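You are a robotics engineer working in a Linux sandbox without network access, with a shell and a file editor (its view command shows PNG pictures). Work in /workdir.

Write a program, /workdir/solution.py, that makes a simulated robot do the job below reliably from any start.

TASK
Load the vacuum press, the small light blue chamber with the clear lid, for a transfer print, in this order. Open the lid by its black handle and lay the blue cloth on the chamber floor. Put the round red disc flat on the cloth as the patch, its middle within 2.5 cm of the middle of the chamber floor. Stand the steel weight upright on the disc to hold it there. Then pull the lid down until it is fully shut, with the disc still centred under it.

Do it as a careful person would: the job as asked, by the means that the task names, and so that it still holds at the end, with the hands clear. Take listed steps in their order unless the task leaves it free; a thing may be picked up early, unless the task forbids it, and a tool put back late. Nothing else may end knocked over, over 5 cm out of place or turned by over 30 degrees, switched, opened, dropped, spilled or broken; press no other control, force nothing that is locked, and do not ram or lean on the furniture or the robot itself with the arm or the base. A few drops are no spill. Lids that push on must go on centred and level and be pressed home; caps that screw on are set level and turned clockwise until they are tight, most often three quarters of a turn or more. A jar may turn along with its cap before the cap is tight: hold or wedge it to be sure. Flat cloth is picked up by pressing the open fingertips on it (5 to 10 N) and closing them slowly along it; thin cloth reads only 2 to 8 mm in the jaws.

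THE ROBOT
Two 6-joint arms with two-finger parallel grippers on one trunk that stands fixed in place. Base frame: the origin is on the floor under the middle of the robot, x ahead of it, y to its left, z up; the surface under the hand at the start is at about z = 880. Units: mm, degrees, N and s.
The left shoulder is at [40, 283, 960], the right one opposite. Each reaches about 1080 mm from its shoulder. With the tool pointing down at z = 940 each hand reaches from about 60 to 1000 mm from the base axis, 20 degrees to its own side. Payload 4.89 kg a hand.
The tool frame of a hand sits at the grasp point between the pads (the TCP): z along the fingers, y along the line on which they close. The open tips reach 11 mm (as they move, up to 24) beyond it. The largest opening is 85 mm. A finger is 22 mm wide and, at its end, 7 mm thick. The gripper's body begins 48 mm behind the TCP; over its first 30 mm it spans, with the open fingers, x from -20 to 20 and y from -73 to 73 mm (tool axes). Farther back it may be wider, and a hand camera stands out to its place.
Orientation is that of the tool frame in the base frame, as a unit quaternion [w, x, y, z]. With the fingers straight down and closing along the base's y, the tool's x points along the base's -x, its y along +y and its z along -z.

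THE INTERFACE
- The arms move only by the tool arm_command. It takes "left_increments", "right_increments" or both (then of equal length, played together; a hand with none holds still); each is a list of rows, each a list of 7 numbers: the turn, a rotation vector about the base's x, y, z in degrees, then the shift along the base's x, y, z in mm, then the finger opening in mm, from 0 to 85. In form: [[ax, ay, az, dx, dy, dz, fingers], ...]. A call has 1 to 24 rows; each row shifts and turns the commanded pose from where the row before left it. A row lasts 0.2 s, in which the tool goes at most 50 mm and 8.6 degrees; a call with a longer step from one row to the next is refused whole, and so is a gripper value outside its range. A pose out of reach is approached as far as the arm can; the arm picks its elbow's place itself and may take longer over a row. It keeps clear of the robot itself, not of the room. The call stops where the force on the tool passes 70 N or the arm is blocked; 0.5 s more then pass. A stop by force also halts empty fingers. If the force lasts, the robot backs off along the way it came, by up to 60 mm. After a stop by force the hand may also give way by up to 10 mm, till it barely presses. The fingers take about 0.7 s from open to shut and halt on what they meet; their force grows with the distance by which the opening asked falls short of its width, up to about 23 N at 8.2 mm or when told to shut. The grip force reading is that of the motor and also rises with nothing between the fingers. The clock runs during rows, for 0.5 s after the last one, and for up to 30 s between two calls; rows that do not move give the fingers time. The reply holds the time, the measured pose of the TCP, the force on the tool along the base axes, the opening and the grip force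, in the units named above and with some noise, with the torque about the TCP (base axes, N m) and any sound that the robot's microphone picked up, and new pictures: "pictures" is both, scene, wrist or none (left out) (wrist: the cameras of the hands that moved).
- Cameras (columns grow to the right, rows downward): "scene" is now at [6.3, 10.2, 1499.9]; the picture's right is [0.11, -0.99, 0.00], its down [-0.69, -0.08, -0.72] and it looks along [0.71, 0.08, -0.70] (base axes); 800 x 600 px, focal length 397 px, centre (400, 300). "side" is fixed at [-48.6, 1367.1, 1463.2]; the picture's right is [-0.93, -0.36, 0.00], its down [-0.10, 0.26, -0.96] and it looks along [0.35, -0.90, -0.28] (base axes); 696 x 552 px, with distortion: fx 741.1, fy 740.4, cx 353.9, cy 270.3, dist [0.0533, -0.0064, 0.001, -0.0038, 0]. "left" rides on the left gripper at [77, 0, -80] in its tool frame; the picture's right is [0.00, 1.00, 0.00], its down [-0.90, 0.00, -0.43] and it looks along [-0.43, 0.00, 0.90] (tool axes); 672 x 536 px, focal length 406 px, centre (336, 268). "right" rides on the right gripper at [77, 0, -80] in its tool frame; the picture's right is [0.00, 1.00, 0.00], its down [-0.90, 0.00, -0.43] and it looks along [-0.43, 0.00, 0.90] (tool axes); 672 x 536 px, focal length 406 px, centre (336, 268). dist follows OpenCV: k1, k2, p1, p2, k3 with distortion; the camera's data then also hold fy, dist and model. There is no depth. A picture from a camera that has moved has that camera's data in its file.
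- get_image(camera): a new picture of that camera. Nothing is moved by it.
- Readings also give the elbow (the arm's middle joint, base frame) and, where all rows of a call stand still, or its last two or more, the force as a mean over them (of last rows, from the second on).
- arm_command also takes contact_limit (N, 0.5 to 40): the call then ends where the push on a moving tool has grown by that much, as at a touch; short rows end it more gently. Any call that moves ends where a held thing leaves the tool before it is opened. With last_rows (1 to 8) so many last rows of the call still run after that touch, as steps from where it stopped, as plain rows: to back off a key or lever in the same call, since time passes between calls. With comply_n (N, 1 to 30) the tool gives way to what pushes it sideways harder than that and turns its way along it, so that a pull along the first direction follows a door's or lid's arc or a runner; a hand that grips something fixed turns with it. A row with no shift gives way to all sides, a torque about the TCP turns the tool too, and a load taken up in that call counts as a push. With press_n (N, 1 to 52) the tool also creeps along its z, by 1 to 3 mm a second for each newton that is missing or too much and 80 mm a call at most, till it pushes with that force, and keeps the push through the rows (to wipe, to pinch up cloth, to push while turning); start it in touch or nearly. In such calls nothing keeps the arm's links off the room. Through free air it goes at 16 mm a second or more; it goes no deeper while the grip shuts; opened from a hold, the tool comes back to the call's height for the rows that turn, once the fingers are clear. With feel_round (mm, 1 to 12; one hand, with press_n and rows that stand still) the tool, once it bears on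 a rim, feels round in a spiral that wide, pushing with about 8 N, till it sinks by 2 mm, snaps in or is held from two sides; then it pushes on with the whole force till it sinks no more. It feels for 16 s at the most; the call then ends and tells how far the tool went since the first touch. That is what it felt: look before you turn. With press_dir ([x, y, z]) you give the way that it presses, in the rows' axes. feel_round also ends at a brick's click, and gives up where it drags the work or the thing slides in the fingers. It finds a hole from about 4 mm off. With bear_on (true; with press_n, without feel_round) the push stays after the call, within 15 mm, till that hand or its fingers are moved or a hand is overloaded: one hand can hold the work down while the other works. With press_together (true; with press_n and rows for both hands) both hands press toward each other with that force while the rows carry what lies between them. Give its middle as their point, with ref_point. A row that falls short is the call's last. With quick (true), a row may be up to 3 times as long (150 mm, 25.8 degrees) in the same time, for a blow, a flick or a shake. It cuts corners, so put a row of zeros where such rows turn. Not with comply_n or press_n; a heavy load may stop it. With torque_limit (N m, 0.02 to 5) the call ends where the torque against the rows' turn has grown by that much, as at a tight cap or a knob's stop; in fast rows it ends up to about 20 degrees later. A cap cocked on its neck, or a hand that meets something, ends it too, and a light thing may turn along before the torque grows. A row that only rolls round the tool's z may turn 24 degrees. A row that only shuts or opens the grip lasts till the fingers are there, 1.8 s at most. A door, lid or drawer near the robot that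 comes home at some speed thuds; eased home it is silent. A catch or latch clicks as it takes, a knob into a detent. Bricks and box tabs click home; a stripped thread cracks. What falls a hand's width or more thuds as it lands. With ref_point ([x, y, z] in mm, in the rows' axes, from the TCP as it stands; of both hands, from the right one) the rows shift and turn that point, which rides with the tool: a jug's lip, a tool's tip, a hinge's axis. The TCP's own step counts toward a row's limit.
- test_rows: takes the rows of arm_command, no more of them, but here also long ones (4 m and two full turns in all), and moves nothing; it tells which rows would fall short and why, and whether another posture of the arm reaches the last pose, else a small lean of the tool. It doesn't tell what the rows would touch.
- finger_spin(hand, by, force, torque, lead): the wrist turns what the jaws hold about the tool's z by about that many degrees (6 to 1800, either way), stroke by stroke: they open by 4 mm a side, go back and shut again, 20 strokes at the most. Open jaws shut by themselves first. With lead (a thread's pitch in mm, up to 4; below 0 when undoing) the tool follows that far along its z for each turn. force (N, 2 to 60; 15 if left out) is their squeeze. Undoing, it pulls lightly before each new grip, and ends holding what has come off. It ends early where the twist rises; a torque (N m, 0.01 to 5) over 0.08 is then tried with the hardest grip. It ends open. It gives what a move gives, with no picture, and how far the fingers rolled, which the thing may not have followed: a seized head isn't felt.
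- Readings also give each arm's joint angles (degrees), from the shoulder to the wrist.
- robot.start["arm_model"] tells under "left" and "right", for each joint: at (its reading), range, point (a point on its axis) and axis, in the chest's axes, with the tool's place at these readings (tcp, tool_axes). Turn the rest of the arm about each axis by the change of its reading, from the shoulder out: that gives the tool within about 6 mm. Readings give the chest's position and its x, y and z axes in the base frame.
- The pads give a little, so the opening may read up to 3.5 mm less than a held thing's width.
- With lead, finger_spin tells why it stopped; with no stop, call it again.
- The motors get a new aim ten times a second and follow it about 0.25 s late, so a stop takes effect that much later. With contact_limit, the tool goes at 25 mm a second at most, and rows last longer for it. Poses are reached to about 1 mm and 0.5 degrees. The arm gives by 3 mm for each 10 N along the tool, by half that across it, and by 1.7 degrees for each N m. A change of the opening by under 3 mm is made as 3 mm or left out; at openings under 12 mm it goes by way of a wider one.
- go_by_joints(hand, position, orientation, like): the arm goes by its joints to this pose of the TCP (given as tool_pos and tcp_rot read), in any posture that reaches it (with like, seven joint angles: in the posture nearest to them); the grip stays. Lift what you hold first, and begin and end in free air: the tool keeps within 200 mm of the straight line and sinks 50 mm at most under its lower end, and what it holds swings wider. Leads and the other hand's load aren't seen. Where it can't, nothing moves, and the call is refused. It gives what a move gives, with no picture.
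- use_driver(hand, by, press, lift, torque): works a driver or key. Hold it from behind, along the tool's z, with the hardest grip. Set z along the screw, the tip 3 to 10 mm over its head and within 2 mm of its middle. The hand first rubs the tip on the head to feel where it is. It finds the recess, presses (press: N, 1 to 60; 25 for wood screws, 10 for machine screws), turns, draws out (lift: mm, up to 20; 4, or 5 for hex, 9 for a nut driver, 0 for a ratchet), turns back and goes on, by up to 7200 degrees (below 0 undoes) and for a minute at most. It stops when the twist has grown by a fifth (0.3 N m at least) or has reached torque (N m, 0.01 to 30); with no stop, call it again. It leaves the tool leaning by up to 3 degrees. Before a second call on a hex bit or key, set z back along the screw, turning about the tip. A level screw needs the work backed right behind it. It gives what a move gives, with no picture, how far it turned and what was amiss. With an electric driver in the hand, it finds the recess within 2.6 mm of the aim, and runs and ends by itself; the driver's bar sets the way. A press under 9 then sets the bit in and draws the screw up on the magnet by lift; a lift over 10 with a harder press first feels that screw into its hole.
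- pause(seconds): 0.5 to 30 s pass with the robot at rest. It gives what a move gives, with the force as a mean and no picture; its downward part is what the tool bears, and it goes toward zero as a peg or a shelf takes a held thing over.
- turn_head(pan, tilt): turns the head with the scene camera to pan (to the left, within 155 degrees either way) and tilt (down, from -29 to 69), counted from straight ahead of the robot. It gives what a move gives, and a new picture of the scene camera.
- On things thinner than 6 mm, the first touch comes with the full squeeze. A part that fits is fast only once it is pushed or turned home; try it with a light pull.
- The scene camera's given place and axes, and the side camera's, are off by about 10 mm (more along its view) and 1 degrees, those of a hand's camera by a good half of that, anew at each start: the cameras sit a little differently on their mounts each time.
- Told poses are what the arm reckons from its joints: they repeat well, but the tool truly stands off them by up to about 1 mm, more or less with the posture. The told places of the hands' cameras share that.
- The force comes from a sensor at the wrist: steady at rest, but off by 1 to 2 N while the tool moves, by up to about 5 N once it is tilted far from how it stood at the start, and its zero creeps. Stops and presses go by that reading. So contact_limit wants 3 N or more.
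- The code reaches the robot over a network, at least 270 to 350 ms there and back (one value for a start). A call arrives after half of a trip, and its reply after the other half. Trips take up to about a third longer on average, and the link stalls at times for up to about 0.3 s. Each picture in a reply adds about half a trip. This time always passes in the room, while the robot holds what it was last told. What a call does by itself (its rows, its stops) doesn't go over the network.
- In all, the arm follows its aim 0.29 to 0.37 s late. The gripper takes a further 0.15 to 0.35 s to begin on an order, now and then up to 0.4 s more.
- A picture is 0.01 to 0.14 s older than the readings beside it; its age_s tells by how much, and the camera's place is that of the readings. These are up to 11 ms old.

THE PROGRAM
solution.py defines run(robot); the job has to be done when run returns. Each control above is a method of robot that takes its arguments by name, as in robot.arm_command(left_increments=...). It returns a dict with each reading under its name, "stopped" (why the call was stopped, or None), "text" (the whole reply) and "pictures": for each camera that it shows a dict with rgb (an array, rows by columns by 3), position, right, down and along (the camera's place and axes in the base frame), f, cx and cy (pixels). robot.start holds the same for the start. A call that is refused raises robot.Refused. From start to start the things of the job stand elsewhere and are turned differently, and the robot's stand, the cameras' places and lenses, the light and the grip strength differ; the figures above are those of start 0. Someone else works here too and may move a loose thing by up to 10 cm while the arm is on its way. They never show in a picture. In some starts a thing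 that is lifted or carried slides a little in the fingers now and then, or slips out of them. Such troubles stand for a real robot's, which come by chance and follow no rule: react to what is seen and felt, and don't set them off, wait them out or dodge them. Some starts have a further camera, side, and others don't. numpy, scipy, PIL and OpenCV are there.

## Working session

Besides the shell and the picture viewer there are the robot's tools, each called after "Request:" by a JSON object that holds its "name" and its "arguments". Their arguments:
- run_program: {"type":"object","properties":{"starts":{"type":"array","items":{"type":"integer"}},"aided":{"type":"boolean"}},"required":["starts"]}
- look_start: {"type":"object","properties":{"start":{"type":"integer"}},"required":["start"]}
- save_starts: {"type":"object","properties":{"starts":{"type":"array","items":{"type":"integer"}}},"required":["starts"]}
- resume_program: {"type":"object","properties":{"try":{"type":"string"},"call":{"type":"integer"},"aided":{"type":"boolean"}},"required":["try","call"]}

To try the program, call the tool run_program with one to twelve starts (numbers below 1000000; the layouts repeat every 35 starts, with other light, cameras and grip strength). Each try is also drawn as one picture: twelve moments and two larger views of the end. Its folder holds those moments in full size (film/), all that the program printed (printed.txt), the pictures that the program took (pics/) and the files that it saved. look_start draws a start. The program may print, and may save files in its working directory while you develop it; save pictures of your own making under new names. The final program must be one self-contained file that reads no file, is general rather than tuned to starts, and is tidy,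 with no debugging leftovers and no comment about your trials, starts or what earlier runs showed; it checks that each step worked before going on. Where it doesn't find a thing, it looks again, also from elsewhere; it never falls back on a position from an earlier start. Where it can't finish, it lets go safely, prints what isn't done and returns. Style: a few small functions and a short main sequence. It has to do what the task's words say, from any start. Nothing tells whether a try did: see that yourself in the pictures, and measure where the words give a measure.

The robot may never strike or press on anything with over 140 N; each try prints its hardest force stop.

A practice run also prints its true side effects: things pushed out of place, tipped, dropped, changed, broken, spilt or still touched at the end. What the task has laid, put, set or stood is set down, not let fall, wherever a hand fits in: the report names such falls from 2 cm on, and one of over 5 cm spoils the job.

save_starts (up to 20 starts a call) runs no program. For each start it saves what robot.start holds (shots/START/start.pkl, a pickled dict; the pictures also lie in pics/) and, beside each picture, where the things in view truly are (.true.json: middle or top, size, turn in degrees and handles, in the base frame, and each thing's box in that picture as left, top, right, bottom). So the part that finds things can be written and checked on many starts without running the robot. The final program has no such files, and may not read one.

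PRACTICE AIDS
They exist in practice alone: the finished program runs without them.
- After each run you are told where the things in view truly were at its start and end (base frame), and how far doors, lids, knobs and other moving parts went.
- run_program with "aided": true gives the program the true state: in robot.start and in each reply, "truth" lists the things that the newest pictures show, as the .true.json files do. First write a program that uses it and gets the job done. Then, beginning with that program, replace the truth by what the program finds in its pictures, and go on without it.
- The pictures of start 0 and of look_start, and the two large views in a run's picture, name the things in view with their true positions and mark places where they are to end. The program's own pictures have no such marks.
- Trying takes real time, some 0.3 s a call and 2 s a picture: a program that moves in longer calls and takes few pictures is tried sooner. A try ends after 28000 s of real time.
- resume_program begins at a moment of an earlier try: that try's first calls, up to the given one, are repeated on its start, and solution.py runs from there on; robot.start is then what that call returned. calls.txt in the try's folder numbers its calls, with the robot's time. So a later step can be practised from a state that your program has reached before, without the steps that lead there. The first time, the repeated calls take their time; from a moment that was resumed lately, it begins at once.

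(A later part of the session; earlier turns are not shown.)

Request:
{"name": "run_program", "arguments": {"starts": [4,1,28,2,3,11,5,23,31,29,13,25], "aided": true}}

```text
start 4: the program ran to its end; ended at 340 s after 127 calls; force stops 0; side effects: none; picture: runs/018_start4/film.png
truly, at the start (base frame, mm): vacuum chamber lid middle [666.0, 158.0, 975.0], turned to -0.0 degrees (shut 0.0, open 100.0); lens cloth middle [437.0, 162.0, 881.0], its own corners [[544.0, 66.0, 884.0], [536.0, 263.0, 881.0], [337.0, 255.0, 881.0], [346.0, 59.0, 882.0]], 100% lying open; vacuum chamber floor top [668.0, 158.0, 900.0], turned -90.0 degrees; metal disc middle [563.0, -135.0, 884.0], turned 11.0 degrees; test weight middle [558.0, 577.0, 908.0], turned 80.0 degrees; vent valve middle [668.0, -30.0, 1072.0], turned to 0.0 degrees (shut 0.0, open 90.0); curing oven door middle [562.0, -370.0, 1032.0], turned to 0.0 degrees (shut 0.0, open 115.0)
truly, at the end (base frame, mm): vacuum chamber lid middle [666.0, 158.0, 975.0], turned to -0.0 degrees (shut 0.0, open 100.0); lens cloth middle [699.0, 147.0, 905.0], its own corners [[596.0, 69.0, 904.0], [615.0, 247.0, 902.0], [740.0, 236.0, 904.0], [723.0, 70.0, 938.0]], 70% lying open; vacuum chamber floor top [668.0, 158.0, 900.0], turned -90.0 degrees; metal disc middle [668.0, 158.0, 904.0], turned 10.0 degrees; test weight middle [669.0, 158.0, 936.0], turned 81.0 degrees; curing oven door middle [562.0, -370.0, 1032.0], turned to 0.0 degrees (shut 0.0, open 115.0); vent valve middle [668.0, -30.0, 1072.0], turned to 0.0 degrees (shut 0.0, open 90.0); torque arm middle [618.0, 600.0, 986.0], turned to -0.0 degrees (shut 0.0, open 25.0); vacuum pump switch middle [537.0, -30.0, 925.0],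 turned to 0.0 degrees (shut 0.0, open 90.0)
truly, parts that move: vacuum chamber lid turns from 0 (shut) to 100 (open) degrees: -0 at the start, -0 to 83.5 on the way, -0 at the end; vent valve turns from 0 (shut) to 90 (open) degrees: 0 at the start, 0 to 0 on the way, 0 at the end; curing oven door turns from 0 (shut) to 115 (open) degrees: 0 at the start, 0 to 0 on the way, 0 at the end; torque arm turns from 0 (shut) to 25 (open) degrees: -0 at the start, -0 to -0 on the way, -0 at the end; vacuum pump switch turns from 0 (shut) to 90 (open) degrees: 0 at the start, 0 to 0 on the way, 0 at the end; torque checker zero button slides from 0 (shut) to 4 (open) mm: -0 at the start, -0 to -0 on the way, -0 at the end; torque checker power switch turns from 0 (shut) to 90 (open) degrees: -0 at the start, -0 to -0 on the way, -0 at the end; curing oven power switch turns from 0 (shut) to 90 (open) degrees: 0 at the start, 0 to 0 on the way, 0 at the end
The press is loaded and shut.

start 1: the program ran to its end; ended at 141 s after 48 calls; force stops 0; side effects: none; picture: runs/018_start1/film.png
truly, at the start (base frame, mm): vacuum chamber lid middle [566.0, 208.0, 975.0], turned to -0.0 degrees (shut 0.0, open 100.0); lens cloth middle [337.0, 212.0, 881.0], its own corners [[444.0, 116.0, 884.0], [436.0, 313.0, 881.0], [237.0, 305.0, 881.0], [246.0, 109.0, 882.0]], 100% lying open; vacuum chamber floor top [568.0, 208.0, 900.0], turned -90.0 degrees; metal disc middle [355.0, -112.0, 884.0], turned 165.0 degrees; test weight middle [252.0, 655.0, 908.0], turned 61.0 degrees; vent valve middle [568.0, 20.0, 1072.0], turned to 0.0 degrees (shut 0.0, open 90.0); curing oven door middle [462.0, -320.0, 1032.0], turned to 0.0 degrees (shut 0.0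, open 115.0); vacuum pump switch middle [437.0, 20.0, 925.0], turned to 0.0 degrees (shut 0.0, open 90.0); parts bin middle [788.0, 360.0, 1500.0], turned -90.0 degrees; torque arm middle [518.0, 649.0, 986.0], turned to -0.0 degrees (shut 0.0, open 25.0)
truly, at the end (base frame, mm): vacuum chamber lid middle [661.0, 208.0, 1095.0], turned to 83.7 degrees (shut 0.0, open 100.0); lens cloth middle [598.0, 202.0, 905.0], its own corners [[499.0, 119.0, 902.0], [506.0, 297.0, 902.0], [643.0, 293.0, 909.0], [635.0, 118.0, 936.0]], 74% lying open; vacuum chamber floor top [568.0, 208.0, 900.0], turned -90.0 degrees; metal disc middle [355.0, -112.0, 884.0], turned 165.0 degrees; test weight middle [252.0, 655.0, 908.0], turned 61.0 degrees; curing oven door middle [462.0, -320.0, 1032.0], turned to 0.0 degrees (shut 0.0, open 115.0); vacuum pump switch middle [437.0, 20.0, 925.0], turned to 0.0 degrees (shut 0.0, open 90.0); vent valve middle [568.0, 20.0, 1072.0], turned to 0.0 degrees (shut 0.0, open 90.0); oven temperature dial middle [437.0, -520.0, 1050.0], turned to 0.0 degrees (shut 0.0, open 120.0); torque arm middle [518.0, 649.0, 986.0], turned to -0.0 degrees (shut 0.0, open 25.0)
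truly, parts that move: vacuum chamber lid turns from 0 (shut) to 100 (open) degrees: -0 at the start, -0 to 83.7 on the way, 83.7 at the end; vent valve turns from 0 (shut) to 90 (open) degrees: 0 at the start, 0 to 0 on the way, 0 at the end; curing oven door turns from 0 (shut) to 115 (open) degrees: 0 at the start, 0 to 0 on the way, 0 at the end; vacuum pump switch turns from 0 (shut) to 90 (open) degrees: 0 at the start, 0 to 0 on the way, 0 at the end; torque arm turns from 0 (shut) to 25 (open) degrees: -0 at the start, -0 to -0 on the way, -0 at the end; oven temperature dial turns from 0 (shut) to 120 (open) degrees: 0 at the start, 0 to 0 on the way, 0 at the end; torque checker zero button slides from 0 (shut) to 4 (open) mm: -0 at the start, -0 to -0 on the way, -0 at the end; torque checker power switch turns from 0 (shut) to 90 (open) degrees: -0 at the start, -0 to -0 on the way, -0 at the end
lay_cloth: the left hand fell short
letting go: the left hand fell short
Not done: lay_cloth, lay_disc, stand_weight, shut_lid, let_go

start 28: the program ran to its end; ended at 332 s after 138 calls; force stops 0; side effects: weight is still touched; picture: runs/018_start28/film.png
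truly, at the start (base frame, mm): vacuum chamber lid middle [566.0, 158.0, 975.0], turned to -0.0 degrees (shut 0.0, open 100.0); lens cloth middle [337.0, 162.0, 881.0], its own corners [[444.0, 66.0, 884.0], [436.0, 263.0, 881.0], [237.0, 255.0, 881.0], [246.0, 59.0, 882.0]], 100% lying open; vacuum chamber floor top [568.0, 158.0, 900.0], turned -90.0 degrees; metal disc middle [361.0, -279.0, 884.0], turned -88.0 degrees; test weight middle [437.0, 585.0, 908.0], turned 141.0 degrees; vent valve middle [568.0, -30.0, 1072.0], turned to 0.0 degrees (shut 0.0, open 90.0); curing oven door middle [462.0, -370.0, 1032.0], turned to 0.0 degrees (shut 0.0, open 115.0); vacuum pump switch middle [437.0, -30.0, 925.0], turned to 0.0 degrees (shut 0.0, open 90.0)
truly, at the end (base frame, mm): vacuum chamber lid middle [663.0, 158.0, 1096.0], turned to 84.3 degrees (shut 0.0, open 100.0); lens cloth middle [596.0, 152.0, 905.0], its own corners [[493.0, 72.0, 901.0], [514.0, 247.0, 917.0], [646.0, 243.0, 904.0], [618.0, 68.0, 935.0]], 72% lying open; vacuum chamber floor top [568.0, 158.0, 900.0], turned -90.0 degrees; metal disc middle [569.0, 160.0, 905.0], turned -81.0 degrees; test weight middle [305.0, 583.0, 917.0], turned 141.0 degrees; torque checker power switch middle [456.0, 720.0, 904.0], turned to -0.0 degrees (shut 0.0, open 90.0); torque arm middle [518.0, 599.0, 986.0], turned to -0.0 degrees (shut 0.0, open 25.0); torque checker zero button middle [518.0, 665.0, 955.0], slid to -0.0 (shut 0.0, open 4.0); curing oven door middle [462.0, -370.0, 1032.0], turned to 0.0 degrees (shut 0.0, open 115.0); weights drawer middle [450.0, 810.0, 722.0], slid to 0.0 (shut 0.0, open 382.0); vent valve middle [568.0, -30.0, 1072.0], turned to 0.0 degrees (shut 0.0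, open 90.0); sockets drawer middle [450.0, 810.0, 617.0], slid to 0.0 (shut 0.0, open 382.0); spring tester power switch middle [456.0, 983.0, 910.0], turned to -0.0 degrees (shut 0.0, open 90.0); oven temperature dial middle [437.0, -570.0, 1050.0], turned to 0.0 degrees (shut 0.0, open 120.0); vacuum pump switch middle [437.0, -30.0, 925.0], turned to 0.0 degrees (shut 0.0, open 90.0)
truly, parts that move: vacuum chamber lid turns from 0 (shut) to 100 (open) degrees: -0 at the start, -0 to 84.3 on the way, 84.3 at the end; vent valve turns from 0 (shut) to 90 (open) degrees: 0 at the start, 0 to 0 on the way, 0 at the end; curing oven door turns from 0 (shut) to 115 (open) degrees: 0 at the start, 0 to 0 on the way, 0 at the end; vacuum pump switch turns from 0 (shut) to 90 (open) degrees: 0 at the start, 0 to 0 on the way, 0 at the end; torque arm turns from 0 (shut) to 25 (open) degrees: -0 at the start, -0 to -0 on the way, -0 at the end; oven temperature dial turns from 0 (shut) to 120 (open) degrees: 0 at the start, 0 to 0 on the way, 0 at the end; torque checker zero button slides from 0 (shut) to 4 (open) mm: -0 at the start, -0 to -0 on the way, -0 at the end; torque checker power switch turns from 0 (shut) to 90 (open) degrees: -0 at the start, -0 to -0 on the way, -0 at the end
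lay_disc: stopped in row 10 (right hand): the held thing left the tool; the commanded pose is now the measured one
lay_disc: the disc has been moved
lay_disc: stopped in row 5 (right hand): the held thing left the tool; the commanded pose is now the measured one
lay_disc: stopped in row 21 (right hand): the held thing left the tool; the commanded pose is now the measured one
stand_weight: the left hand fell short
letting go: the left hand fell short
Not done: stand_weight, shut_lid, let_go

start 2: the program ran to its end; ended at 348 s after 136 calls; force stops 0; side effects: none; picture: runs/018_start2/film.png
truly, at the start (base frame, mm): vacuum chamber lid middle [566.0, 157.0, 975.0], turned to -0.0 degrees (shut 0.0, open 100.0); lens cloth middle [337.0, 162.0, 881.0], its own corners [[444.0, 65.0, 884.0], [436.0, 263.0, 881.0], [237.0, 255.0, 881.0], [246.0, 59.0, 882.0]], 100% lying open; vacuum chamber floor top [568.0, 157.0, 900.0], turned -90.0 degrees; metal disc middle [359.0, -164.0, 884.0], turned -153.0 degrees; test weight middle [255.0, 368.0, 908.0], turned -174.0 degrees; vent valve middle [568.0, -30.0, 1072.0], turned to 0.0 degrees (shut 0.0, open 90.0); vacuum pump switch middle [437.0, -30.0, 925.0], turned to 0.0 degrees (shut 0.0, open 90.0); curing oven door middle [461.0, -370.0, 1032.0], turned to 0.0 degrees (shut 0.0, open 115.0)
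truly, at the end (base frame, mm): vacuum chamber lid middle [566.0, 157.0, 975.0], turned to -0.0 degrees (shut 0.0, open 100.0); lens cloth middle [596.0, 150.0, 905.0], its own corners [[495.0, 68.0, 907.0], [507.0, 247.0, 902.0], [644.0, 243.0, 905.0], [625.0, 69.0, 933.0]], 73% lying open; vacuum chamber floor top [568.0, 157.0, 900.0], turned -90.0 degrees; metal disc middle [566.0, 158.0, 905.0], turned -153.0 degrees; test weight middle [575.0, 160.0, 937.0], turned 168.0 degrees; curing oven door middle [461.0, -370.0, 1032.0], turned to 0.0 degrees (shut 0.0, open 115.0); vent valve middle [568.0, -30.0, 1072.0], turned to 0.0 degrees (shut 0.0, open 90.0); oven temperature dial middle [437.0, -570.0, 1050.0], turned to 0.0 degrees (shut 0.0, open 120.0); torque arm middle [518.0, 599.0, 986.0], turned to -0.0 degrees (shut 0.0, open 25.0); vacuum pump switch middle [437.0, -30.0, 925.0], turned to 0.0 degrees (shut 0.0, open 90.0)
truly, parts that move: vacuum chamber lid turns from 0 (shut) to 100 (open) degrees: -0 at the start, -0 to 84.4 on the way, -0 at the end; vent valve turns from 0 (shut) to 90 (open) degrees: 0 at the start, 0 to 0 on the way, 0 at the end; vacuum pump switch turns from 0 (shut) to 90 (open) degrees: 0 at the start, 0 to 0 on the way, 0 at the end; curing oven door turns from 0 (shut) to 115 (open) degrees: 0 at the start, 0 to 0 on the way, 0 at the end; torque arm turns from 0 (shut) to 25 (open) degrees: -0 at the start, -0 to -0 on the way, -0 at the end; oven temperature dial turns from 0 (shut) to 120 (open) degrees: 0 at the start, 0 to 0 on the way, 0 at the end; torque checker zero button slides from 0 (shut) to 4 (open) mm: -0 at the start, -0 to -0 on the way, -0 at the end; torque checker power switch turns from 0 (shut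) to 90 (open) degrees: -0 at the start, -0 to -0 on the way, -0 at the end
stand_weight: the weight has been moved
stand_weight: the weight is not in sight
The press is loaded and shut.

start 3: the program ran to its end; ended at 664 s after 224 calls; force stops 0; side effects: none; picture: runs/018_start3/film.png
truly, at the start (base frame, mm): vacuum chamber lid middle [616.0, 207.0, 975.0], turned to -0.0 degrees (shut 0.0, open 100.0); lens cloth middle [387.0, 212.0, 881.0], its own corners [[494.0, 115.0, 884.0], [486.0, 313.0, 881.0], [287.0, 305.0, 881.0], [296.0, 109.0, 882.0]], 100% lying open; vacuum chamber floor top [618.0, 207.0, 900.0], turned -90.0 degrees; metal disc middle [313.0, -5.0, 884.0], turned 79.0 degrees; test weight middle [516.0, 369.0, 908.0], turned 126.0 degrees; vent valve middle [618.0, 20.0, 1072.0], turned to 0.0 degrees (shut 0.0, open 90.0); curing oven door middle [511.0, -320.0, 1032.0], turned to 0.0 degrees (shut 0.0, open 115.0); vacuum pump switch middle [487.0, 20.0, 925.0], turned to 0.0 degrees (shut 0.0, open 90.0)
truly, at the end (base frame, mm): vacuum chamber lid middle [616.0, 207.0, 975.0], turned to -0.0 degrees (shut 0.0, open 100.0); lens cloth middle [647.0, 200.0, 905.0], its own corners [[543.0, 123.0, 901.0], [564.0, 297.0, 913.0], [690.0, 290.0, 903.0], [675.0, 119.0, 937.0]], 72% lying open; vacuum chamber floor top [618.0, 207.0, 900.0], turned -90.0 degrees; metal disc middle [618.0, 207.0, 905.0], turned 80.0 degrees; test weight middle [617.0, 209.0, 937.0], turned 132.0 degrees; curing oven door middle [511.0, -320.0, 1032.0], turned to 0.0 degrees (shut 0.0, open 115.0); vent valve middle [618.0, 20.0, 1072.0], turned to 0.0 degrees (shut 0.0, open 90.0); torque arm middle [568.0, 649.0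, 986.0], turned to -0.0 degrees (shut 0.0, open 25.0); oven temperature dial middle [487.0, -520.0, 1050.0], turned to 0.0 degrees (shut 0.0, open 120.0); vacuum pump switch middle [487.0, 20.0, 925.0], turned to 0.0 degrees (shut 0.0, open 90.0)
truly, parts that move: vacuum chamber lid turns from 0 (shut) to 100 (open) degrees: -0 at the start, -0 to 84.1 on the way, -0 at the end; vent valve turns from 0 (shut) to 90 (open) degrees: 0 at the start, 0 to 0 on the way, 0 at the end; curing oven door turns from 0 (shut) to 115 (open) degrees: 0 at the start, 0 to 0 on the way, 0 at the end; vacuum pump switch turns from 0 (shut) to 90 (open) degrees: 0 at the start, 0 to 0 on the way, 0 at the end; torque arm turns from 0 (shut) to 25 (open) degrees: -0 at the start, -0 to -0 on the way, -0 at the end; oven temperature dial turns from 0 (shut) to 120 (open) degrees: 0 at the start, 0 to 0 on the way, 0 at the end; torque checker zero button slides from 0 (shut) to 4 (open) mm: -0 at the start, -0 to -0 on the way, -0 at the end; torque checker power switch turns from 0 (shut) to 90 (open) degrees: -0 at the start, -0 to -0 on the way, -0 at the end
shut_lid: the weight does not stand on the disc in the middle
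shut_lid: the weight does not stand on the disc in the middle
shut_lid: the weight does not stand on the disc in the middle
shut_lid: the weight does not stand on the disc in the middle
shut_lid: the weight does not stand on the disc in the middle
shut_lid: the weight does not stand on the disc in the middle
shut_lid: the weight does not stand on the disc in the middle
shut_lid: the weight does not stand on the disc in the middle
Not done: shut_lid, let_go

start 11: the program ran to its end; ended at 352 s after 138 calls; force stops 0; side effects: none; picture: runs/018_start11/film.png
truly, at the start (base frame, mm): vacuum chamber lid middle [566.0, 157.0, 975.0], turned to -0.0 degrees (shut 0.0, open 100.0); lens cloth middle [337.0, 162.0, 881.0], its own corners [[444.0, 65.0, 884.0], [436.0, 263.0, 881.0], [237.0, 255.0, 881.0], [246.0, 59.0, 882.0]], 100% lying open; vacuum chamber floor top [568.0, 157.0, 900.0], turned -90.0 degrees; metal disc middle [393.0, -134.0, 884.0], turned 82.0 degrees; test weight middle [470.0, 571.0, 908.0], turned -67.0 degrees; vent valve middle [568.0, -30.0, 1072.0], turned to 0.0 degrees (shut 0.0, open 90.0); vacuum pump switch middle [437.0, -30.0, 925.0], turned to 0.0 degrees (shut 0.0, open 90.0); curing oven door middle [461.0, -370.0, 1032.0], turned to 0.0 degrees (shut 0.0, open 115.0)
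truly, at the end (base frame, mm): vacuum chamber lid middle [660.0, 157.0, 1095.0], turned to 83.1 degrees (shut 0.0, open 100.0); lens cloth middle [603.0, 151.0, 906.0], its own corners [[492.0, 74.0, 901.0], [537.0, 247.0, 926.0], [633.0, 228.0, 902.0], [626.0, 71.0, 937.0]], 70% lying open; vacuum chamber floor top [568.0, 157.0, 900.0], turned -90.0 degrees; metal disc middle [567.0, 157.0, 905.0], turned 82.0 degrees; test weight middle [470.0, 571.0, 908.0], turned -67.0 degrees; curing oven door middle [461.0, -370.0, 1032.0], turned to 0.0 degrees (shut 0.0, open 115.0); vent valve middle [568.0, -30.0, 1072.0], turned to 0.0 degrees (shut 0.0, open 90.0); torque arm middle [518.0, 599.0, 986.0], turned to -0.0 degrees (shut 0.0, open 25.0); oven temperature dial middle [437.0, -570.0, 1050.0], turned to 0.0 degrees (shut 0.0, open 120.0); vacuum pump switch middle [437.0, -30.0, 925.0], turned to 0.0 degrees (shut 0.0, open 90.0)
truly, parts that move: vacuum chamber lid turns from 0 (shut) to 100 (open) degrees: -0 at the start, -0 to 83.1 on the way, 83.1 at the end; vent valve turns from 0 (shut) to 90 (open) degrees: 0 at the start, 0 to 0 on the way, 0 at the end; vacuum pump switch turns from 0 (shut) to 90 (open) degrees: 0 at the start, 0 to 0 on the way, 0 at the end; curing oven door turns from 0 (shut) to 115 (open) degrees: 0 at the start, 0 to 0 on the way, 0 at the end; torque arm turns from 0 (shut) to 25 (open) degrees: -0 at the start, -0 to -0 on the way, -0 at the end; oven temperature dial turns from 0 (shut) to 120 (open) degrees: 0 at the start, 0 to 0 on the way, 0 at the end; torque checker zero button slides from 0 (shut) to 4 (open) mm: -0 at the start, -0 to -0 on the way, -0 at the end; torque checker power switch turns from 0 (shut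) to 90 (open) degrees: -0 at the start, -0 to -0 on the way, -0 at the end
lay_disc: the disc has been moved
stand_weight: there is no room for the hand at the weight
stand_weight: there is no room for the hand at the weight
stand_weight: there is no room for the hand at the weight
stand_weight: there is no room for the hand at the weight
stand_weight: there is no room for the hand at the weight
stand_weight: there is no room for the hand at the weight
stand_weight: there is no room for the hand at the weight
stand_weight: there is no room for the hand at the weight
Not done: stand_weight, shut_lid, let_go

start 5: the program ran to its end; ended at 570 s after 246 calls; force stops 0; side effects: weight tipped; picture: runs/018_start5/film.png
truly, at the start (base frame, mm): vacuum chamber lid middle [566.0, 157.0, 975.0], turned to -0.0 degrees (shut 0.0, open 100.0); lens cloth middle [337.0, 162.0, 881.0], its own corners [[444.0, 65.0, 884.0], [436.0, 263.0, 881.0], [237.0, 255.0, 881.0], [246.0, 59.0, 882.0]], 100% lying open; vacuum chamber floor top [568.0, 157.0, 900.0], turned -90.0 degrees; metal disc middle [406.0, -220.0, 884.0], turned 69.0 degrees; test weight middle [362.0, 494.0, 908.0], turned -139.0 degrees; vent valve middle [568.0, -30.0, 1072.0], turned to 0.0 degrees (shut 0.0, open 90.0); curing oven door middle [461.0, -370.0, 1032.0], turned to 0.0 degrees (shut 0.0, open 115.0); vacuum pump switch middle [437.0, -30.0, 925.0], turned to 0.0 degrees (shut 0.0, open 90.0)
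truly, at the end (base frame, mm): vacuum chamber lid middle [662.0, 157.0, 1095.0], turned to 83.9 degrees (shut 0.0, open 100.0); lens cloth middle [597.0, 150.0, 906.0], its own corners [[494.0, 72.0, 901.0], [509.0, 247.0, 906.0], [636.0, 238.0, 903.0], [625.0, 74.0, 938.0]], 73% lying open; vacuum chamber floor top [568.0, 157.0, 900.0], turned -90.0 degrees; metal disc middle [569.0, 157.0, 905.0], turned 68.0 degrees; test weight middle [560.0, 149.0, 931.0], turned -90.0 degrees; curing oven door middle [461.0, -370.0, 1032.0], turned to 0.0 degrees (shut 0.0, open 115.0); vent valve middle [568.0, -30.0, 1072.0], turned to 0.0 degrees (shut 0.0, open 90.0); torque arm middle [518.0, 599.0, 986.0], turned to -0.0 degrees (shut 0.0, open 25.0); oven temperature dial middle [437.0, -570.0, 1050.0], turned to 0.0 degrees (shut 0.0, open 120.0); vacuum pump switch middle [437.0, -30.0, 925.0], turned to 0.0 degrees (shut 0.0, open 90.0)
truly, parts that move: vacuum chamber lid turns from 0 (shut) to 100 (open) degrees: -0 at the start, -0 to 83.9 on the way, 83.9 at the end; vent valve turns from 0 (shut) to 90 (open) degrees: 0 at the start, 0 to 0 on the way, 0 at the end; curing oven door turns from 0 (shut) to 115 (open) degrees: 0 at the start, 0 to 0 on the way, 0 at the end; vacuum pump switch turns from 0 (shut) to 90 (open) degrees: 0 at the start, 0 to 0 on the way, 0 at the end; torque arm turns from 0 (shut) to 25 (open) degrees: -0 at the start, -0 to -0 on the way, -0 at the end; oven temperature dial turns from 0 (shut) to 120 (open) degrees: 0 at the start, 0 to 0 on the way, 0 at the end; torque checker zero button slides from 0 (shut) to 4 (open) mm: -0 at the start, -0 to -0 on the way, -0 at the end; torque checker power switch turns from 0 (shut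) to 90 (open) degrees: -0 at the start, -0 to -0 on the way, -0 at the end
stand_weight: the weight does not stand on the disc in the middle
stand_weight: the weight is not in sight
stand_weight: the weight is not in sight
stand_weight: the weight is not in sight
stand_weight: the weight is not in sight
stand_weight: the weight is not in sight
stand_weight: the weight is not in sight
stand_weight: the weight is not in sight
Not done: stand_weight, shut_lid, let_go

start 23: the program ran to its end; ended at 301 s after 111 calls; force stops 0; side effects: none; picture: runs/018_start23/film.png
truly, at the start (base frame, mm): vacuum chamber lid middle [566.0, 157.0, 975.0], turned to -0.0 degrees (shut 0.0, open 100.0); lens cloth middle [337.0, 162.0, 881.0], its own corners [[444.0, 65.0, 884.0], [436.0, 263.0, 881.0], [237.0, 255.0, 881.0], [246.0, 59.0, 882.0]], 100% lying open; vacuum chamber floor top [568.0, 157.0, 900.0], turned -90.0 degrees; metal disc middle [416.0, -235.0, 884.0], turned -89.0 degrees; test weight middle [293.0, 361.0, 908.0], turned 72.0 degrees; vent valve middle [568.0, -30.0, 1072.0], turned to 0.0 degrees (shut 0.0, open 90.0); vacuum pump switch middle [437.0, -30.0, 925.0], turned to 0.0 degrees (shut 0.0, open 90.0); curing oven door middle [461.0, -370.0, 1032.0], turned to 0.0 degrees (shut 0.0, open 115.0); parts bin middle [788.0, 310.0, 1500.0], turned -90.0 degrees
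truly, at the end (base frame, mm): vacuum chamber lid middle [566.0, 157.0, 975.0], turned to -0.0 degrees (shut 0.0, open 100.0); lens cloth middle [597.0, 155.0, 905.0], its own corners [[495.0, 68.0, 903.0], [512.0, 247.0, 920.0], [642.0, 244.0, 910.0], [633.0, 68.0, 932.0]], 73% lying open; vacuum chamber floor top [568.0, 157.0, 900.0], turned -90.0 degrees; metal disc middle [567.0, 158.0, 905.0], turned -88.0 degrees; test weight middle [567.0, 157.0, 937.0], turned 72.0 degrees; curing oven door middle [461.0, -370.0, 1032.0], turned to 0.0 degrees (shut 0.0, open 115.0); vent valve middle [568.0, -30.0, 1072.0], turned to 0.0 degrees (shut 0.0, open 90.0); oven temperature dial middle [437.0, -570.0, 1050.0], turned to 0.0 degrees (shut 0.0, open 120.0); torque arm middle [518.0, 599.0, 986.0], turned to -0.0 degrees (shut 0.0, open 25.0); vacuum pump switch middle [437.0, -30.0, 925.0], turned to 0.0 degrees (shut 0.0, open 90.0)
truly, parts that move: vacuum chamber lid turns from 0 (shut) to 100 (open) degrees: -0 at the start, -0 to 83 on the way, -0 at the end; vent valve turns from 0 (shut) to 90 (open) degrees: 0 at the start, 0 to 0 on the way, 0 at the end; vacuum pump switch turns from 0 (shut) to 90 (open) degrees: 0 at the start, 0 to 0 on the way, 0 at the end; curing oven door turns from 0 (shut) to 115 (open) degrees: 0 at the start, 0 to 0 on the way, 0 at the end; torque arm turns from 0 (shut) to 25 (open) degrees: -0 at the start, -0 to -0 on the way, -0 at the end; oven temperature dial turns from 0 (shut) to 120 (open) degrees: 0 at the start, 0 to 0 on the way, 0 at the end; torque checker zero button slides from 0 (shut) to 4 (open) mm: -0 at the start, -0 to -0 on the way, -0 at the end; torque checker power switch turns from 0 (shut) to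 90 (open) degrees: -0 at the start, -0 to -0 on the way, -0 at the end
lay_disc: the right hand fell short
The press is loaded and shut.

start 31: the program ran to its end; ended at 315 s after 113 calls; force stops 0; side effects: none; picture: runs/018_start31/film.png
truly, at the start (base frame, mm): vacuum chamber lid middle [566.0, 157.0, 975.0], turned to -0.0 degrees (shut 0.0, open 100.0); lens cloth middle [337.0, 162.0, 881.0], its own corners [[444.0, 65.0, 884.0], [436.0, 263.0, 881.0], [237.0, 255.0, 881.0], [246.0, 59.0, 882.0]], 100% lying open; vacuum chamber floor top [568.0, 157.0, 900.0], turned -90.0 degrees; metal disc middle [286.0, -251.0, 884.0], turned -140.0 degrees; test weight middle [456.0, 569.0, 908.0], turned 75.0 degrees; vent valve middle [568.0, -30.0, 1072.0], turned to 0.0 degrees (shut 0.0, open 90.0); vacuum pump switch middle [437.0, -30.0, 925.0], turned to 0.0 degrees (shut 0.0, open 90.0); curing oven door middle [461.0, -370.0, 1032.0], turned to 0.0 degrees (shut 0.0, open 115.0)
truly, at the end (base frame, mm): vacuum chamber lid middle [566.0, 157.0, 975.0], turned to -0.0 degrees (shut 0.0, open 100.0); lens cloth middle [594.0, 151.0, 905.0], its own corners [[496.0, 68.0, 906.0], [506.0, 247.0, 902.0], [635.0, 244.0, 907.0], [623.0, 68.0, 933.0]], 72% lying open; vacuum chamber floor top [568.0, 157.0, 900.0], turned -90.0 degrees; metal disc middle [565.0, 158.0, 904.0], turned -137.0 degrees; test weight middle [565.0, 158.0, 936.0], turned 77.0 degrees; curing oven door middle [461.0, -370.0, 1032.0], turned to 0.0 degrees (shut 0.0, open 115.0); vent valve middle [568.0, -30.0, 1072.0], turned to 0.0 degrees (shut 0.0, open 90.0); oven temperature dial middle [437.0, -570.0, 1050.0], turned to 0.0 degrees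 (shut 0.0, open 120.0); torque arm middle [518.0, 599.0, 986.0], turned to -0.0 degrees (shut 0.0, open 25.0); vacuum pump switch middle [437.0, -30.0, 925.0], turned to 0.0 degrees (shut 0.0, open 90.0)
truly, parts that move: vacuum chamber lid turns from 0 (shut) to 100 (open) degrees: -0 at the start, -0 to 83.8 on the way, -0 at the end; vent valve turns from 0 (shut) to 90 (open) degrees: 0 at the start, 0 to 0 on the way, 0 at the end; vacuum pump switch turns from 0 (shut) to 90 (open) degrees: 0 at the start, 0 to 0 on the way, 0 at the end; curing oven door turns from 0 (shut) to 115 (open) degrees: 0 at the start, 0 to 0 on the way, 0 at the end; torque arm turns from 0 (shut) to 25 (open) degrees: -0 at the start, -0 to -0 on the way, -0 at the end; oven temperature dial turns from 0 (shut) to 120 (open) degrees: 0 at the start, 0 to 0 on the way, 0 at the end; torque checker zero button slides from 0 (shut) to 4 (open) mm: -0 at the start, -0 to -0 on the way, -0 at the end; torque checker power switch turns from 0 (shut) to 90 (open) degrees: -0 at the start, -0 to -0 on the way, -0 at the end
The press is loaded and shut.

start 29: the program ran to its end; ended at 286 s after 99 calls; force stops 0; side effects: none; picture: runs/018_start29/film.png
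truly, at the start (base frame, mm): vacuum chamber lid middle [566.0, 157.0, 975.0], turned to -0.0 degrees (shut 0.0, open 100.0); lens cloth middle [337.0, 162.0, 881.0], its own corners [[444.0, 65.0, 884.0], [436.0, 263.0, 881.0], [237.0, 255.0, 881.0], [246.0, 59.0, 882.0]], 100% lying open; vacuum chamber floor top [568.0, 157.0, 900.0], turned -90.0 degrees; metal disc middle [367.0, -277.0, 884.0], turned 103.0 degrees; test weight middle [396.0, 295.0, 908.0], turned -179.0 degrees; vent valve middle [568.0, -30.0, 1072.0], turned to 0.0 degrees (shut 0.0, open 90.0); vacuum pump switch middle [437.0, -30.0, 925.0], turned to 0.0 degrees (shut 0.0, open 90.0); curing oven door middle [461.0, -370.0, 1032.0], turned to 0.0 degrees (shut 0.0, open 115.0); parts bin middle [788.0, 310.0, 1500.0], turned -90.0 degrees
truly, at the end (base frame, mm): vacuum chamber lid middle [566.0, 157.0, 975.0], turned to -0.0 degrees (shut 0.0, open 100.0); lens cloth middle [598.0, 149.0, 905.0], its own corners [[497.0, 69.0, 904.0], [512.0, 247.0, 902.0], [646.0, 239.0, 906.0], [625.0, 69.0, 937.0]], 72% lying open; vacuum chamber floor top [568.0, 157.0, 900.0], turned -90.0 degrees; metal disc middle [571.0, 159.0, 904.0], turned 101.0 degrees; test weight middle [569.0, 158.0, 936.0], turned 166.0 degrees; curing oven door middle [461.0, -370.0, 1032.0], turned to 0.0 degrees (shut 0.0, open 115.0); vent valve middle [568.0, -30.0, 1072.0], turned to 0.0 degrees (shut 0.0, open 90.0); oven temperature dial middle [437.0, -570.0, 1050.0], turned to 0.0 degrees (shut 0.0, open 120.0); torque arm middle [518.0, 599.0, 986.0], turned to -0.0 degrees (shut 0.0, open 25.0); vacuum pump switch middle [437.0, -30.0, 925.0], turned to 0.0 degrees (shut 0.0, open 90.0)
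truly, parts that move: vacuum chamber lid turns from 0 (shut) to 100 (open) degrees: -0 at the start, -0 to 85 on the way, -0 at the end; vent valve turns from 0 (shut) to 90 (open) degrees: 0 at the start, 0 to 0 on the way, 0 at the end; vacuum pump switch turns from 0 (shut) to 90 (open) degrees: 0 at the start, 0 to 0 on the way, 0 at the end; curing oven door turns from 0 (shut) to 115 (open) degrees: 0 at the start, 0 to 0 on the way, 0 at the end; torque arm turns from 0 (shut) to 25 (open) degrees: -0 at the start, -0 to -0 on the way, -0 at the end; oven temperature dial turns from 0 (shut) to 120 (open) degrees: 0 at the start, 0 to 0 on the way, 0 at the end; torque checker zero button slides from 0 (shut) to 4 (open) mm: -0 at the start, -0 to -0 on the way, -0 at the end; torque checker power switch turns from 0 (shut) to 90 (open) degrees: -0 at the start, -0 to -0 on the way, -0 at the end
The press is loaded and shut.

start 13: the program ran to its end; ended at 295 s after 108 calls; force stops 0; side effects: none; picture: runs/018_start13/film.png
truly, at the start (base frame, mm): vacuum chamber lid middle [666.0, 157.0, 975.0], turned to -0.0 degrees (shut 0.0, open 100.0); lens cloth middle [437.0, 162.0, 881.0], its own corners [[544.0, 65.0, 884.0], [536.0, 263.0, 881.0], [337.0, 255.0, 881.0], [346.0, 59.0, 882.0]], 100% lying open; vacuum chamber floor top [668.0, 157.0, 900.0], turned -90.0 degrees; metal disc middle [373.0, -247.0, 884.0], turned -57.0 degrees; test weight middle [445.0, 611.0, 908.0], turned -131.0 degrees; vent valve middle [668.0, -30.0, 1072.0], turned to 0.0 degrees (shut 0.0, open 90.0); vacuum pump switch middle [537.0, -30.0, 925.0], turned to 0.0 degrees (shut 0.0, open 90.0); curing oven door middle [561.0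, -370.0, 1032.0], turned to 0.0 degrees (shut 0.0, open 115.0)
truly, at the end (base frame, mm): vacuum chamber lid middle [666.0, 157.0, 975.0], turned to -0.0 degrees (shut 0.0, open 100.0); lens cloth middle [696.0, 150.0, 905.0], its own corners [[590.0, 70.0, 902.0], [619.0, 247.0, 919.0], [737.0, 237.0, 903.0], [723.0, 68.0, 941.0]], 72% lying open; vacuum chamber floor top [668.0, 157.0, 900.0], turned -90.0 degrees; metal disc middle [667.0, 159.0, 904.0], turned -62.0 degrees; test weight middle [668.0, 159.0, 936.0], turned -132.0 degrees; curing oven door middle [561.0, -370.0, 1032.0], turned to 0.0 degrees (shut 0.0, open 115.0); vent valve middle [668.0, -30.0, 1072.0], turned to 0.0 degrees (shut 0.0, open 90.0); torque arm middle [618.0, 599.0, 986.0], turned to -0.0 degrees (shut 0.0, open 25.0); oven temperature dial middle [537.0, -570.0, 1050.0], turned to 0.0 degrees (shut 0.0, open 120.0); vacuum pump switch middle [537.0, -30.0, 925.0], turned to 0.0 degrees (shut 0.0, open 90.0)
truly, parts that move: vacuum chamber lid turns from 0 (shut) to 100 (open) degrees: -0 at the start, -0 to 83.7 on the way, -0 at the end; vent valve turns from 0 (shut) to 90 (open) degrees: 0 at the start, 0 to 0 on the way, 0 at the end; vacuum pump switch turns from 0 (shut) to 90 (open) degrees: 0 at the start, 0 to 0 on the way, 0 at the end; curing oven door turns from 0 (shut) to 115 (open) degrees: 0 at the start, 0 to 0 on the way, 0 at the end; torque arm turns from 0 (shut) to 25 (open) degrees: -0 at the start, -0 to -0 on the way, -0 at the end; oven temperature dial turns from 0 (shut) to 120 (open) degrees: 0 at the start, 0 to 0 on the way, 0 at the end; torque checker zero button slides from 0 (shut) to 4 (open) mm: -0 at the start, -0 to -0 on the way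, -0 at the end; torque checker power switch turns from 0 (shut) to 90 (open) degrees: -0 at the start, -0 to -0 on the way, -0 at the end
lay_disc: the disc has been moved
The press is loaded and shut.

start 25: the program ran to its end; ended at 143 s after 48 calls; force stops 0; side effects: none; picture: runs/018_start25/film.png
truly, at the start (base frame, mm): vacuum chamber lid middle [566.0, 208.0, 975.0], turned to -0.0 degrees (shut 0.0, open 100.0); lens cloth middle [337.0, 212.0, 881.0], its own corners [[444.0, 116.0, 884.0], [436.0, 313.0, 881.0], [237.0, 305.0, 881.0], [246.0, 109.0, 882.0]], 100% lying open; vacuum chamber floor top [568.0, 208.0, 900.0], turned -90.0 degrees; metal disc middle [275.0, 73.0, 884.0], turned 142.0 degrees; test weight middle [360.0, 684.0, 908.0], turned 70.0 degrees; vent valve middle [568.0, 20.0, 1072.0], turned to 0.0 degrees (shut 0.0, open 90.0); vacuum pump switch middle [437.0, 20.0, 925.0], turned to 0.0 degrees (shut 0.0, open 90.0); curing oven door middle [462.0, -320.0, 1032.0], turned to 0.0 degrees (shut 0.0, open 115.0); parts bin middle [788.0, 360.0, 1500.0], turned -90.0 degrees; torque arm middle [518.0, 649.0, 986.0], turned to -0.0 degrees (shut 0.0, open 25.0)
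truly, at the end (base frame, mm): vacuum chamber lid middle [663.0, 208.0, 1096.0], turned to 84.6 degrees (shut 0.0, open 100.0); lens cloth middle [595.0, 209.0, 905.0], its own corners [[487.0, 124.0, 901.0], [518.0, 297.0, 929.0], [639.0, 293.0, 907.0], [644.0, 119.0, 938.0]], 74% lying open; vacuum chamber floor top [568.0, 208.0, 900.0], turned -90.0 degrees; metal disc middle [275.0, 73.0, 884.0], turned 142.0 degrees; test weight middle [360.0, 684.0, 908.0], turned 70.0 degrees; curing oven door middle [462.0, -320.0, 1032.0], turned to 0.0 degrees (shut 0.0, open 115.0); vacuum pump switch middle [437.0, 20.0, 925.0], turned to 0.0 degrees (shut 0.0, open 90.0); vent valve middle [568.0, 20.0, 1072.0], turned to 0.0 degrees (shut 0.0, open 90.0); oven temperature dial middle [437.0, -520.0, 1050.0], turned to 0.0 degrees (shut 0.0, open 120.0); torque arm middle [518.0, 649.0, 986.0], turned to -0.0 degrees (shut 0.0, open 25.0)
truly, parts that move: vacuum chamber lid turns from 0 (shut) to 100 (open) degrees: -0 at the start, -0 to 84.6 on the way, 84.6 at the end; vent valve turns from 0 (shut) to 90 (open) degrees: 0 at the start, 0 to 0 on the way, 0 at the end; vacuum pump switch turns from 0 (shut) to 90 (open) degrees: 0 at the start, 0 to 0 on the way, 0 at the end; curing oven door turns from 0 (shut) to 115 (open) degrees: 0 at the start, 0 to 0 on the way, 0 at the end; torque arm turns from 0 (shut) to 25 (open) degrees: -0 at the start, -0 to -0 on the way, -0 at the end; oven temperature dial turns from 0 (shut) to 120 (open) degrees: 0 at the start, 0 to 0 on the way, 0 at the end; torque checker zero button slides from 0 (shut) to 4 (open) mm: -0 at the start, -0 to -0 on the way, -0 at the end; torque checker power switch turns from 0 (shut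) to 90 (open) degrees: -0 at the start, -0 to -0 on the way, -0 at the end
lay_cloth: the left hand fell short
letting go: the left hand fell short
Not done: lay_cloth, lay_disc, stand_weight, shut_lid, let_go
```

```bash
cd /workdir; cat > lg.sh <<'E'
#!/bin/bash
# lg.sh run from-pattern nlines [before]
grep -m1 -B${4:-0} -A$3 -E "$2" runs/$1/log.txt | sed -E 's/ C\[[^o]*o[0-9.]+//; s/left hand out of reach, approached as far as the arm can//; s/ +/ /g' | cut -c1-${W:-190}
E
chmod +x lg.sh; ./lg.sh 018_start1 '!! lay_cloth' 4 6; echo; ./lg.sh 018_start25 '!! lay_cloth' 0 2; echo; ./lg.sh 018_start28 '!! stand_weight' 8 12; echo; ./lg.sh 018_start23 '!! lay_disc' 0 5; echo;  ./lg.sh 018_start11 '!! stand_w' 0 6; echo; ./lg.sh 018_start3 '!! shut' 0 4
```

```text
 #43 t125 l n10 [-49.8 76.6 221. ] F[0.3 1.4 0.3] w18.4/0.0 J[ -16 -17 116 111 59 -108] 
 #43 t125 r n10 [-49.4 -57.4 219.9] F[-2.2 0.3 1.2] w17.6/0.1 J[ 45 25 68 108 104 133] 
 #44 t128 r n8 [-260. -250.2 330.7] F[ 0. -0.3 0.8] w17.6/0.0 J[ 39 -7 84 77 90 129] 
 #45 t133 r n17 [-229.9 -400. 399.6] F[-0.1 -0.8 -0.2] w85.1/0.0 J[ 17 -16 80 64 90 17] 
 #46 t136 l n24 [-245.7 77.2 220.9] F[0.3 1.3 1.7] w84.8/0.1 J[ -37 -54 127 72 57 -132] [": row 7 (row 7: the arm would meet the robot's body; short by 15.0 mm and 0.0 degrees)"]
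 #47 t138 l n5 [-98.4 76.9 220.5] F[-0.8 1.3 1.3] w84.8/0.1 J[ -19 -25 121 106 58 -111] 
!! lay_cloth: the left hand fell short
== let_go
 #48 t141 l n23 [-245.3 77.1 220.5] F[0.8 1.2 1.3] w84.8/0.1 J[ -37 -54 127 72 57 -132] [": row 6 (row 6: the arm would meet the robot's body; short by 15.0 mm and 0.0 degrees)"]
!! letting go: the left hand fell short
!! Not done: lay_cloth, lay_disc, stand_weight, shut_lid, let_go

 #46 t139 l n24 [-245.2 77.9 219.9] F[ 0. -1.6 -0.5] w85.1/0.1 J[ -36 -54 127 73 57 -131] [": row 7 (row 7: the arm would meet the robot's body; short by 15.0 mm and 0.0 degrees)"]
 #47 t141 l n5 [-98.1 77.7 218.8] F[ 0.7 -0.9 -0.4] w85.1/0.2 J[ -19 -25 121 106 58 -110] 
!! lay_cloth: the left hand fell short

 see_round weight [-133. 427. -20.] {'score': 0.59}
 reach (67, 0) [-133. 427. 5.] [-100. 0. -0.] 7
== bring_out
 reach (67, 30) [-128. 427. 8.] [-83.7 -22.4 -50. ] 23
 #129 t311 l n11 [-191.2 410.2 120.4] F[ 0.1 -1.7 0.2] w85.2/0.1 J[-66 -42 144 121 67 -47] 
 #130 t313 l n2 [-165.4 417.2 74.9] F[-0.8 -0.8 -0.4] w67.2/0.1 J[-60 -31 148 140 69 -41] 
 #131 img left 
 see_round weight [-135. 425. -20.] {'score': 0.51}
 #132 t318 l n16 [-129.7 425.4 7.7] F[ 0.3 -0.7 0. ] w67.2/0.2 J[-54 -11 151 164 72 -35] conta=6 
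 #133 t320 l n1 [-129.8 425.6 7.8] F[-0.6 -0.1 0.1] w44.9/35.2 J[-54 -11 151 164 72 -36] 
 #134 t323 l n7 [-237.1 424.7 27.8] F[ 0.3 -0.8 -5.3] w44.9/34.1 J[-81 -47 157 123 63 -63] 
 #135 t326 l n13 [-237. 424.6 16.5] F[ 0.2 -0.7 -5.4] w44.9/34.0 J[-81 -45 158 126 63 -63] conta=3 
!! stand_weight: the left hand fell short
== let_go
 #136 t328 l n1 [-237. 424.6 16.5] F[ 0.4 -0.8 -5.5] w44.9/33.9 J[-81 -45 158 126 63 -63] 
 #137 t329 l n4 [-259.9 424.2 46.3] F[-0.2 -0.4 -5.6] w44.9/33.5 J[-90 -56 154 106 61 -73] 
 #138 t332 l n10 [-259.7 424.7 17.4] F[-0.4 -0.8 -4.9] w44.9/34.2 J[-90 -55 158 112 61 -73] conta=3 [": row 8 (row 8: the arm would meet the robot's body; short by 5.0 mm and 0.0 degrees)"]
!! letting go: the left hand fell short
!! Not done: stand_weight, shut_lid, let_go

 see_round disc [-154. -394. -20.] {'score': 0.62}
 #56 t157 r n1 [-178.6 -393.1 34.3] F[-0.6 -1.9 1. ] w0.0/32.7 J[ 13 -16 153 169 97 11] 
 #57 t158 r n1 [-165.5 -393.7 22.1] F[-0.3 -1.9 0.9] w0.0/31.9 J[ 13 -11 152 174 97 10] 
 #58 t160 r n6 [-165.4 -394. 13.9] F[-0.3 -2.3 1.5] w0.0/31.1 J[ 12 -10 153 176 97 10] conta=3 TOUCH 
 #59 t162 r n9 [-225.6 -394. 14. ] F[ 2.2 -1.9 5.8] w0.0/30.8 J[ 16 -20 159 172 99 14] press=6 press=[0, 0, -1] ["right hand out of reach, approached as far as the arm can: row 7 (row 7: the
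!! lay_disc: the right hand fell short

 #80 t212 l n13 [-200. 414.1 159.7] F[-0.4 0.7 0. ] w85.2/0.1 J[-49 -24 121 97 90 -49] 
 #81 img left 
 see_round weight [-102. 413. -20.] {'score': 0.64}
 reach (67, 0) [-102. 413. 5.] [-100. 0. -0.] 0
== bring_out
 reach (67, 30) [-97. 413. 8.] [-86.6 0. -50. ] 1
!! stand_weight: there is no room for the hand at the weight

== check_stack
 #111 img left 
 see_round disc [0. 0. 2.] {'score': 0.27}
 see_round weight [-9. 3. 10.] {'score': 0.49}
!! shut_lid: the weight does not stand on the disc in the middle
```

```bash
cd /workdir && ./lg.sh 018_start5 '!! stand_weight' 0 24; echo; ./lg.sh 018_start2 '!! stand_weight' 52 4
```

```text
 #83 img scene 
 see_round weight [-202. 336. -20.] {'score': 0.63}
 #84 t216 l n12 [-201.9 336.1 159.7] F[-0.7 -0.5 0. ] w85.2/0.0 J[-38 -29 123 95 90 -38] 
 #85 img left 
 see_round weight [-208. 336. -20.] {'score': 0.55}
 reach (67, 0) [-208. 336. 5.] [-100. 0. -0.] 82
 reach (45, 0) [-208. 336. 7.8] [-100. 0. -0.] 82
 #86 t220 l n7 [-208.1 336.3 138.2] F[-0.4 -0.6 0.1] w85.2/0.1 J[-39 -29 127 97 90 -40] 
 #87 t221 l n2 [-207.5 335.7 74.7] F[ 0.1 -0.9 0.5] w67.2/0.0 J[-39 -27 135 108 90 -39] 
 #88 img left 
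 see_round weight [-211. 336. -20.] {'score': 0.43}
 #89 t225 l n14 [-210.3 336.2 7.7] F[-0.3 -0.5 0.2] w67.2/0.0 J[-40 -22 143 122 90 -40] conta=6 
 #90 t228 l n1 [-210.3 336.1 7.7] F[0.2 0.2 0.3] w44.9/20.8 J[-40 -22 143 122 90 -40] 
 #91 t234 l n24 [ -2.1 -1.1 116. ] F[-0.6 -1.3 -4.9] w44.5/20.9 J[ 14 11 96 108 90 14] 
 #92 t235 l n2 [-2.5 -1.4 60. ] F[ 0.2 -1.1 -4.8] w44.5/20.5 J[ 14 14 102 116 90 14] 
 #93 t236 l n14 [-2. -1.3 58.5] F[-0.1 -0.6 -3.4] w44.5/20.7 J[ 14 14 102 116 90 14] conta=3 TOUCH 
 #94 t238 l n1 [-2. -1.4 58.6] F[-0.1 -0.1 0.2] w59.1/0.1 J[ 14 14 102 116 90 14] 
 #95 t240 l n4 [ -1.9 -1.6 127.9] F[ 0.4 -0.7 0.4] w59.1/0.0 J[ 14 11 95 106 90 14] 
 set_down 20.75 
== check_stack
 #96 t244 l n16 [-39.9 0.6 180.8] F[-1. -0.4 0.7] w85.2/0.1 J[15 5 94 99 90 15] 
 #97 img left C[28.5 -6.8 6. ] [[-74, -85, 1], [-60, 90, 6], [67, 81, 3], [57, -83, 38]] top49.0 o0.73 D[0.5 0. 5. ] t1 W[-8.5 -8. 31. ] t89
 see_round disc [0. 0. 2.] {'score': 0.28}
 see_round weight [-22. -2. 10.] {'score': 0.41}
!! stand_weight: the weight does not stand on the disc in the middle

 #74 t196 l n2 [-314.5 211.3 74.8] F[-0.1 0.1 -0.4] w67.3/0.0 J[-27 -54 143 90 90 -27] 
 #75 img left 
 see_round weight None {'score': 0.4}
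 #76 t198 l n2 [-313.9 212.3 137.8] F[ 0. 0. -0.7] w67.3/0.1 J[-27 -52 134 81 90 -27] 
!! stand_weight: the weight has been moved
== let_go
 #77 t201 l n11 [-229.5 220.1 399.4] F[-0.3 0.8 0.1] w85.1/0.0 J[-20 -26 86 59 90 -19] 
== stand_weight
 #78 t205 l n17 [-40. 0.3 180.6] F[-0.4 0.3 -0.4] w85.1/0.0 J[15 5 94 99 90 15] 
 #79 img left 
 see_round disc [-2. 1. 2.] {'score': 0.9}
 see_round disc [-2. 1. 2.] {'score': 0.9}
 #80 t211 l n17 [-230.1 219.6 399.2] F[ 0. 0.1 -0.3] w85.1/0.1 J[-19 -26 86 60 90 -19] 
 #82 img scene 
 see_round weight [-316. 214. -20.] {'score': 0.57}
 #83 t216 l n11 [-315.8 214.5 160.1] F[ 0.2 -0.2 0.7] w85.1/0.0 J[-28 -52 130 78 90 -28] 
 #84 img left 
 see_round weight None {'score': 0.4}
 #86 img scene 
 see_round weight [-316. 222. -20.] {'score': 0.56}
 #87 img left 
 see_round weight None {'score': 0.39}
 #89 img scene 
 see_round weight [-310. 210. -20.] {'score': 0.56}
 #90 img left 
 see_round weight None {'score': 0.39}
 #91 t228 l n15 [-40.1 0.1 180.2] F[-0.2 0. 0.4] w85.1/0.1 J[15 5 94 99 90 15] 
 #92 img left 
 see_round weight None {'score': 0.26}
 #93 t233 l n15 [-260.3 200.3 279.1] F[-0.2 -0.2 -0.6] w85.1/0.1 J[-17 -37 109 72 90 -17] 
 #94 img left 
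 see_round weight None {'score': 0.35}
 #95 t237 l n12 [-259.7 500.2 280.5] F[0. 0. 0.1] w85.1/0.0 J[-67 -24 103 79 90 -67] 
 #96 img left W[-290.2 229.9 8. ] t0
 see_round weight None {'score': 0.28}
 #97 t241 l n12 [-229.9 219.5 399.5] F[-0.3 -0.3 -0.2] w85.1/0.1 J[-20 -26 85 59 90 -20] 
 #98 t244 r n10 [-259.8 -199.3 279.9] F[-0.2 0.1 -0.1] w85.1/0.0 J[39 -8 92 84 90 39] 
 #99 img right 
 see_round weight None {'score': 0.23}
 #100 t248 r n12 [-260.5 -480.2 279.8] F[-0.2 -0.2 -0.6] w85.1/0.1 J[ -9 -35 108 73 90 -9] 
 #101 img right 
 see_round weight None {'score': 0.22}
!! stand_weight: the weight is not in sight
== let_go
 #102 t251 r n8 [-230. -400. 399.5] F[-0.3 -0.3 -0.1] w85.1/0.0 J[ 9 -20 82 62 90 9] 
== stand_weight
 #103 t256 l n17 [-39.6 -0.2 180.1] F[-0.2 -0.1 0.1] w85.1/0.0 J[15 5 94 99 90 15] 
 #104 img left 
 see_round disc [-2. 1. 2.] {'score': 0.89}
 see_round disc [-2. 1. 2.] {'score': 0.89}
 #105 t260 l n17 [-230.3 219.8 400.3] F[-0.2 0.4 0.3] w85.1/0.1 J[-19 -26 85 59 90 -19] 
 #107 img scene 
 see_round weight [-292. 232. -20.] {'score': 0.58}
 #108 t266 l n11 [-291.9 231.5 160.1] F[-0.3 0. 0.8] w85.1/0.0 J[-29 -48 130 82 90 -29] 
 #109 img left 
 see_round weight [-290. 231. -20.] {'score': 0.42}
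 reach (67, 0) [-290. 231. 5.] [-100. 0. -0.] 161
```

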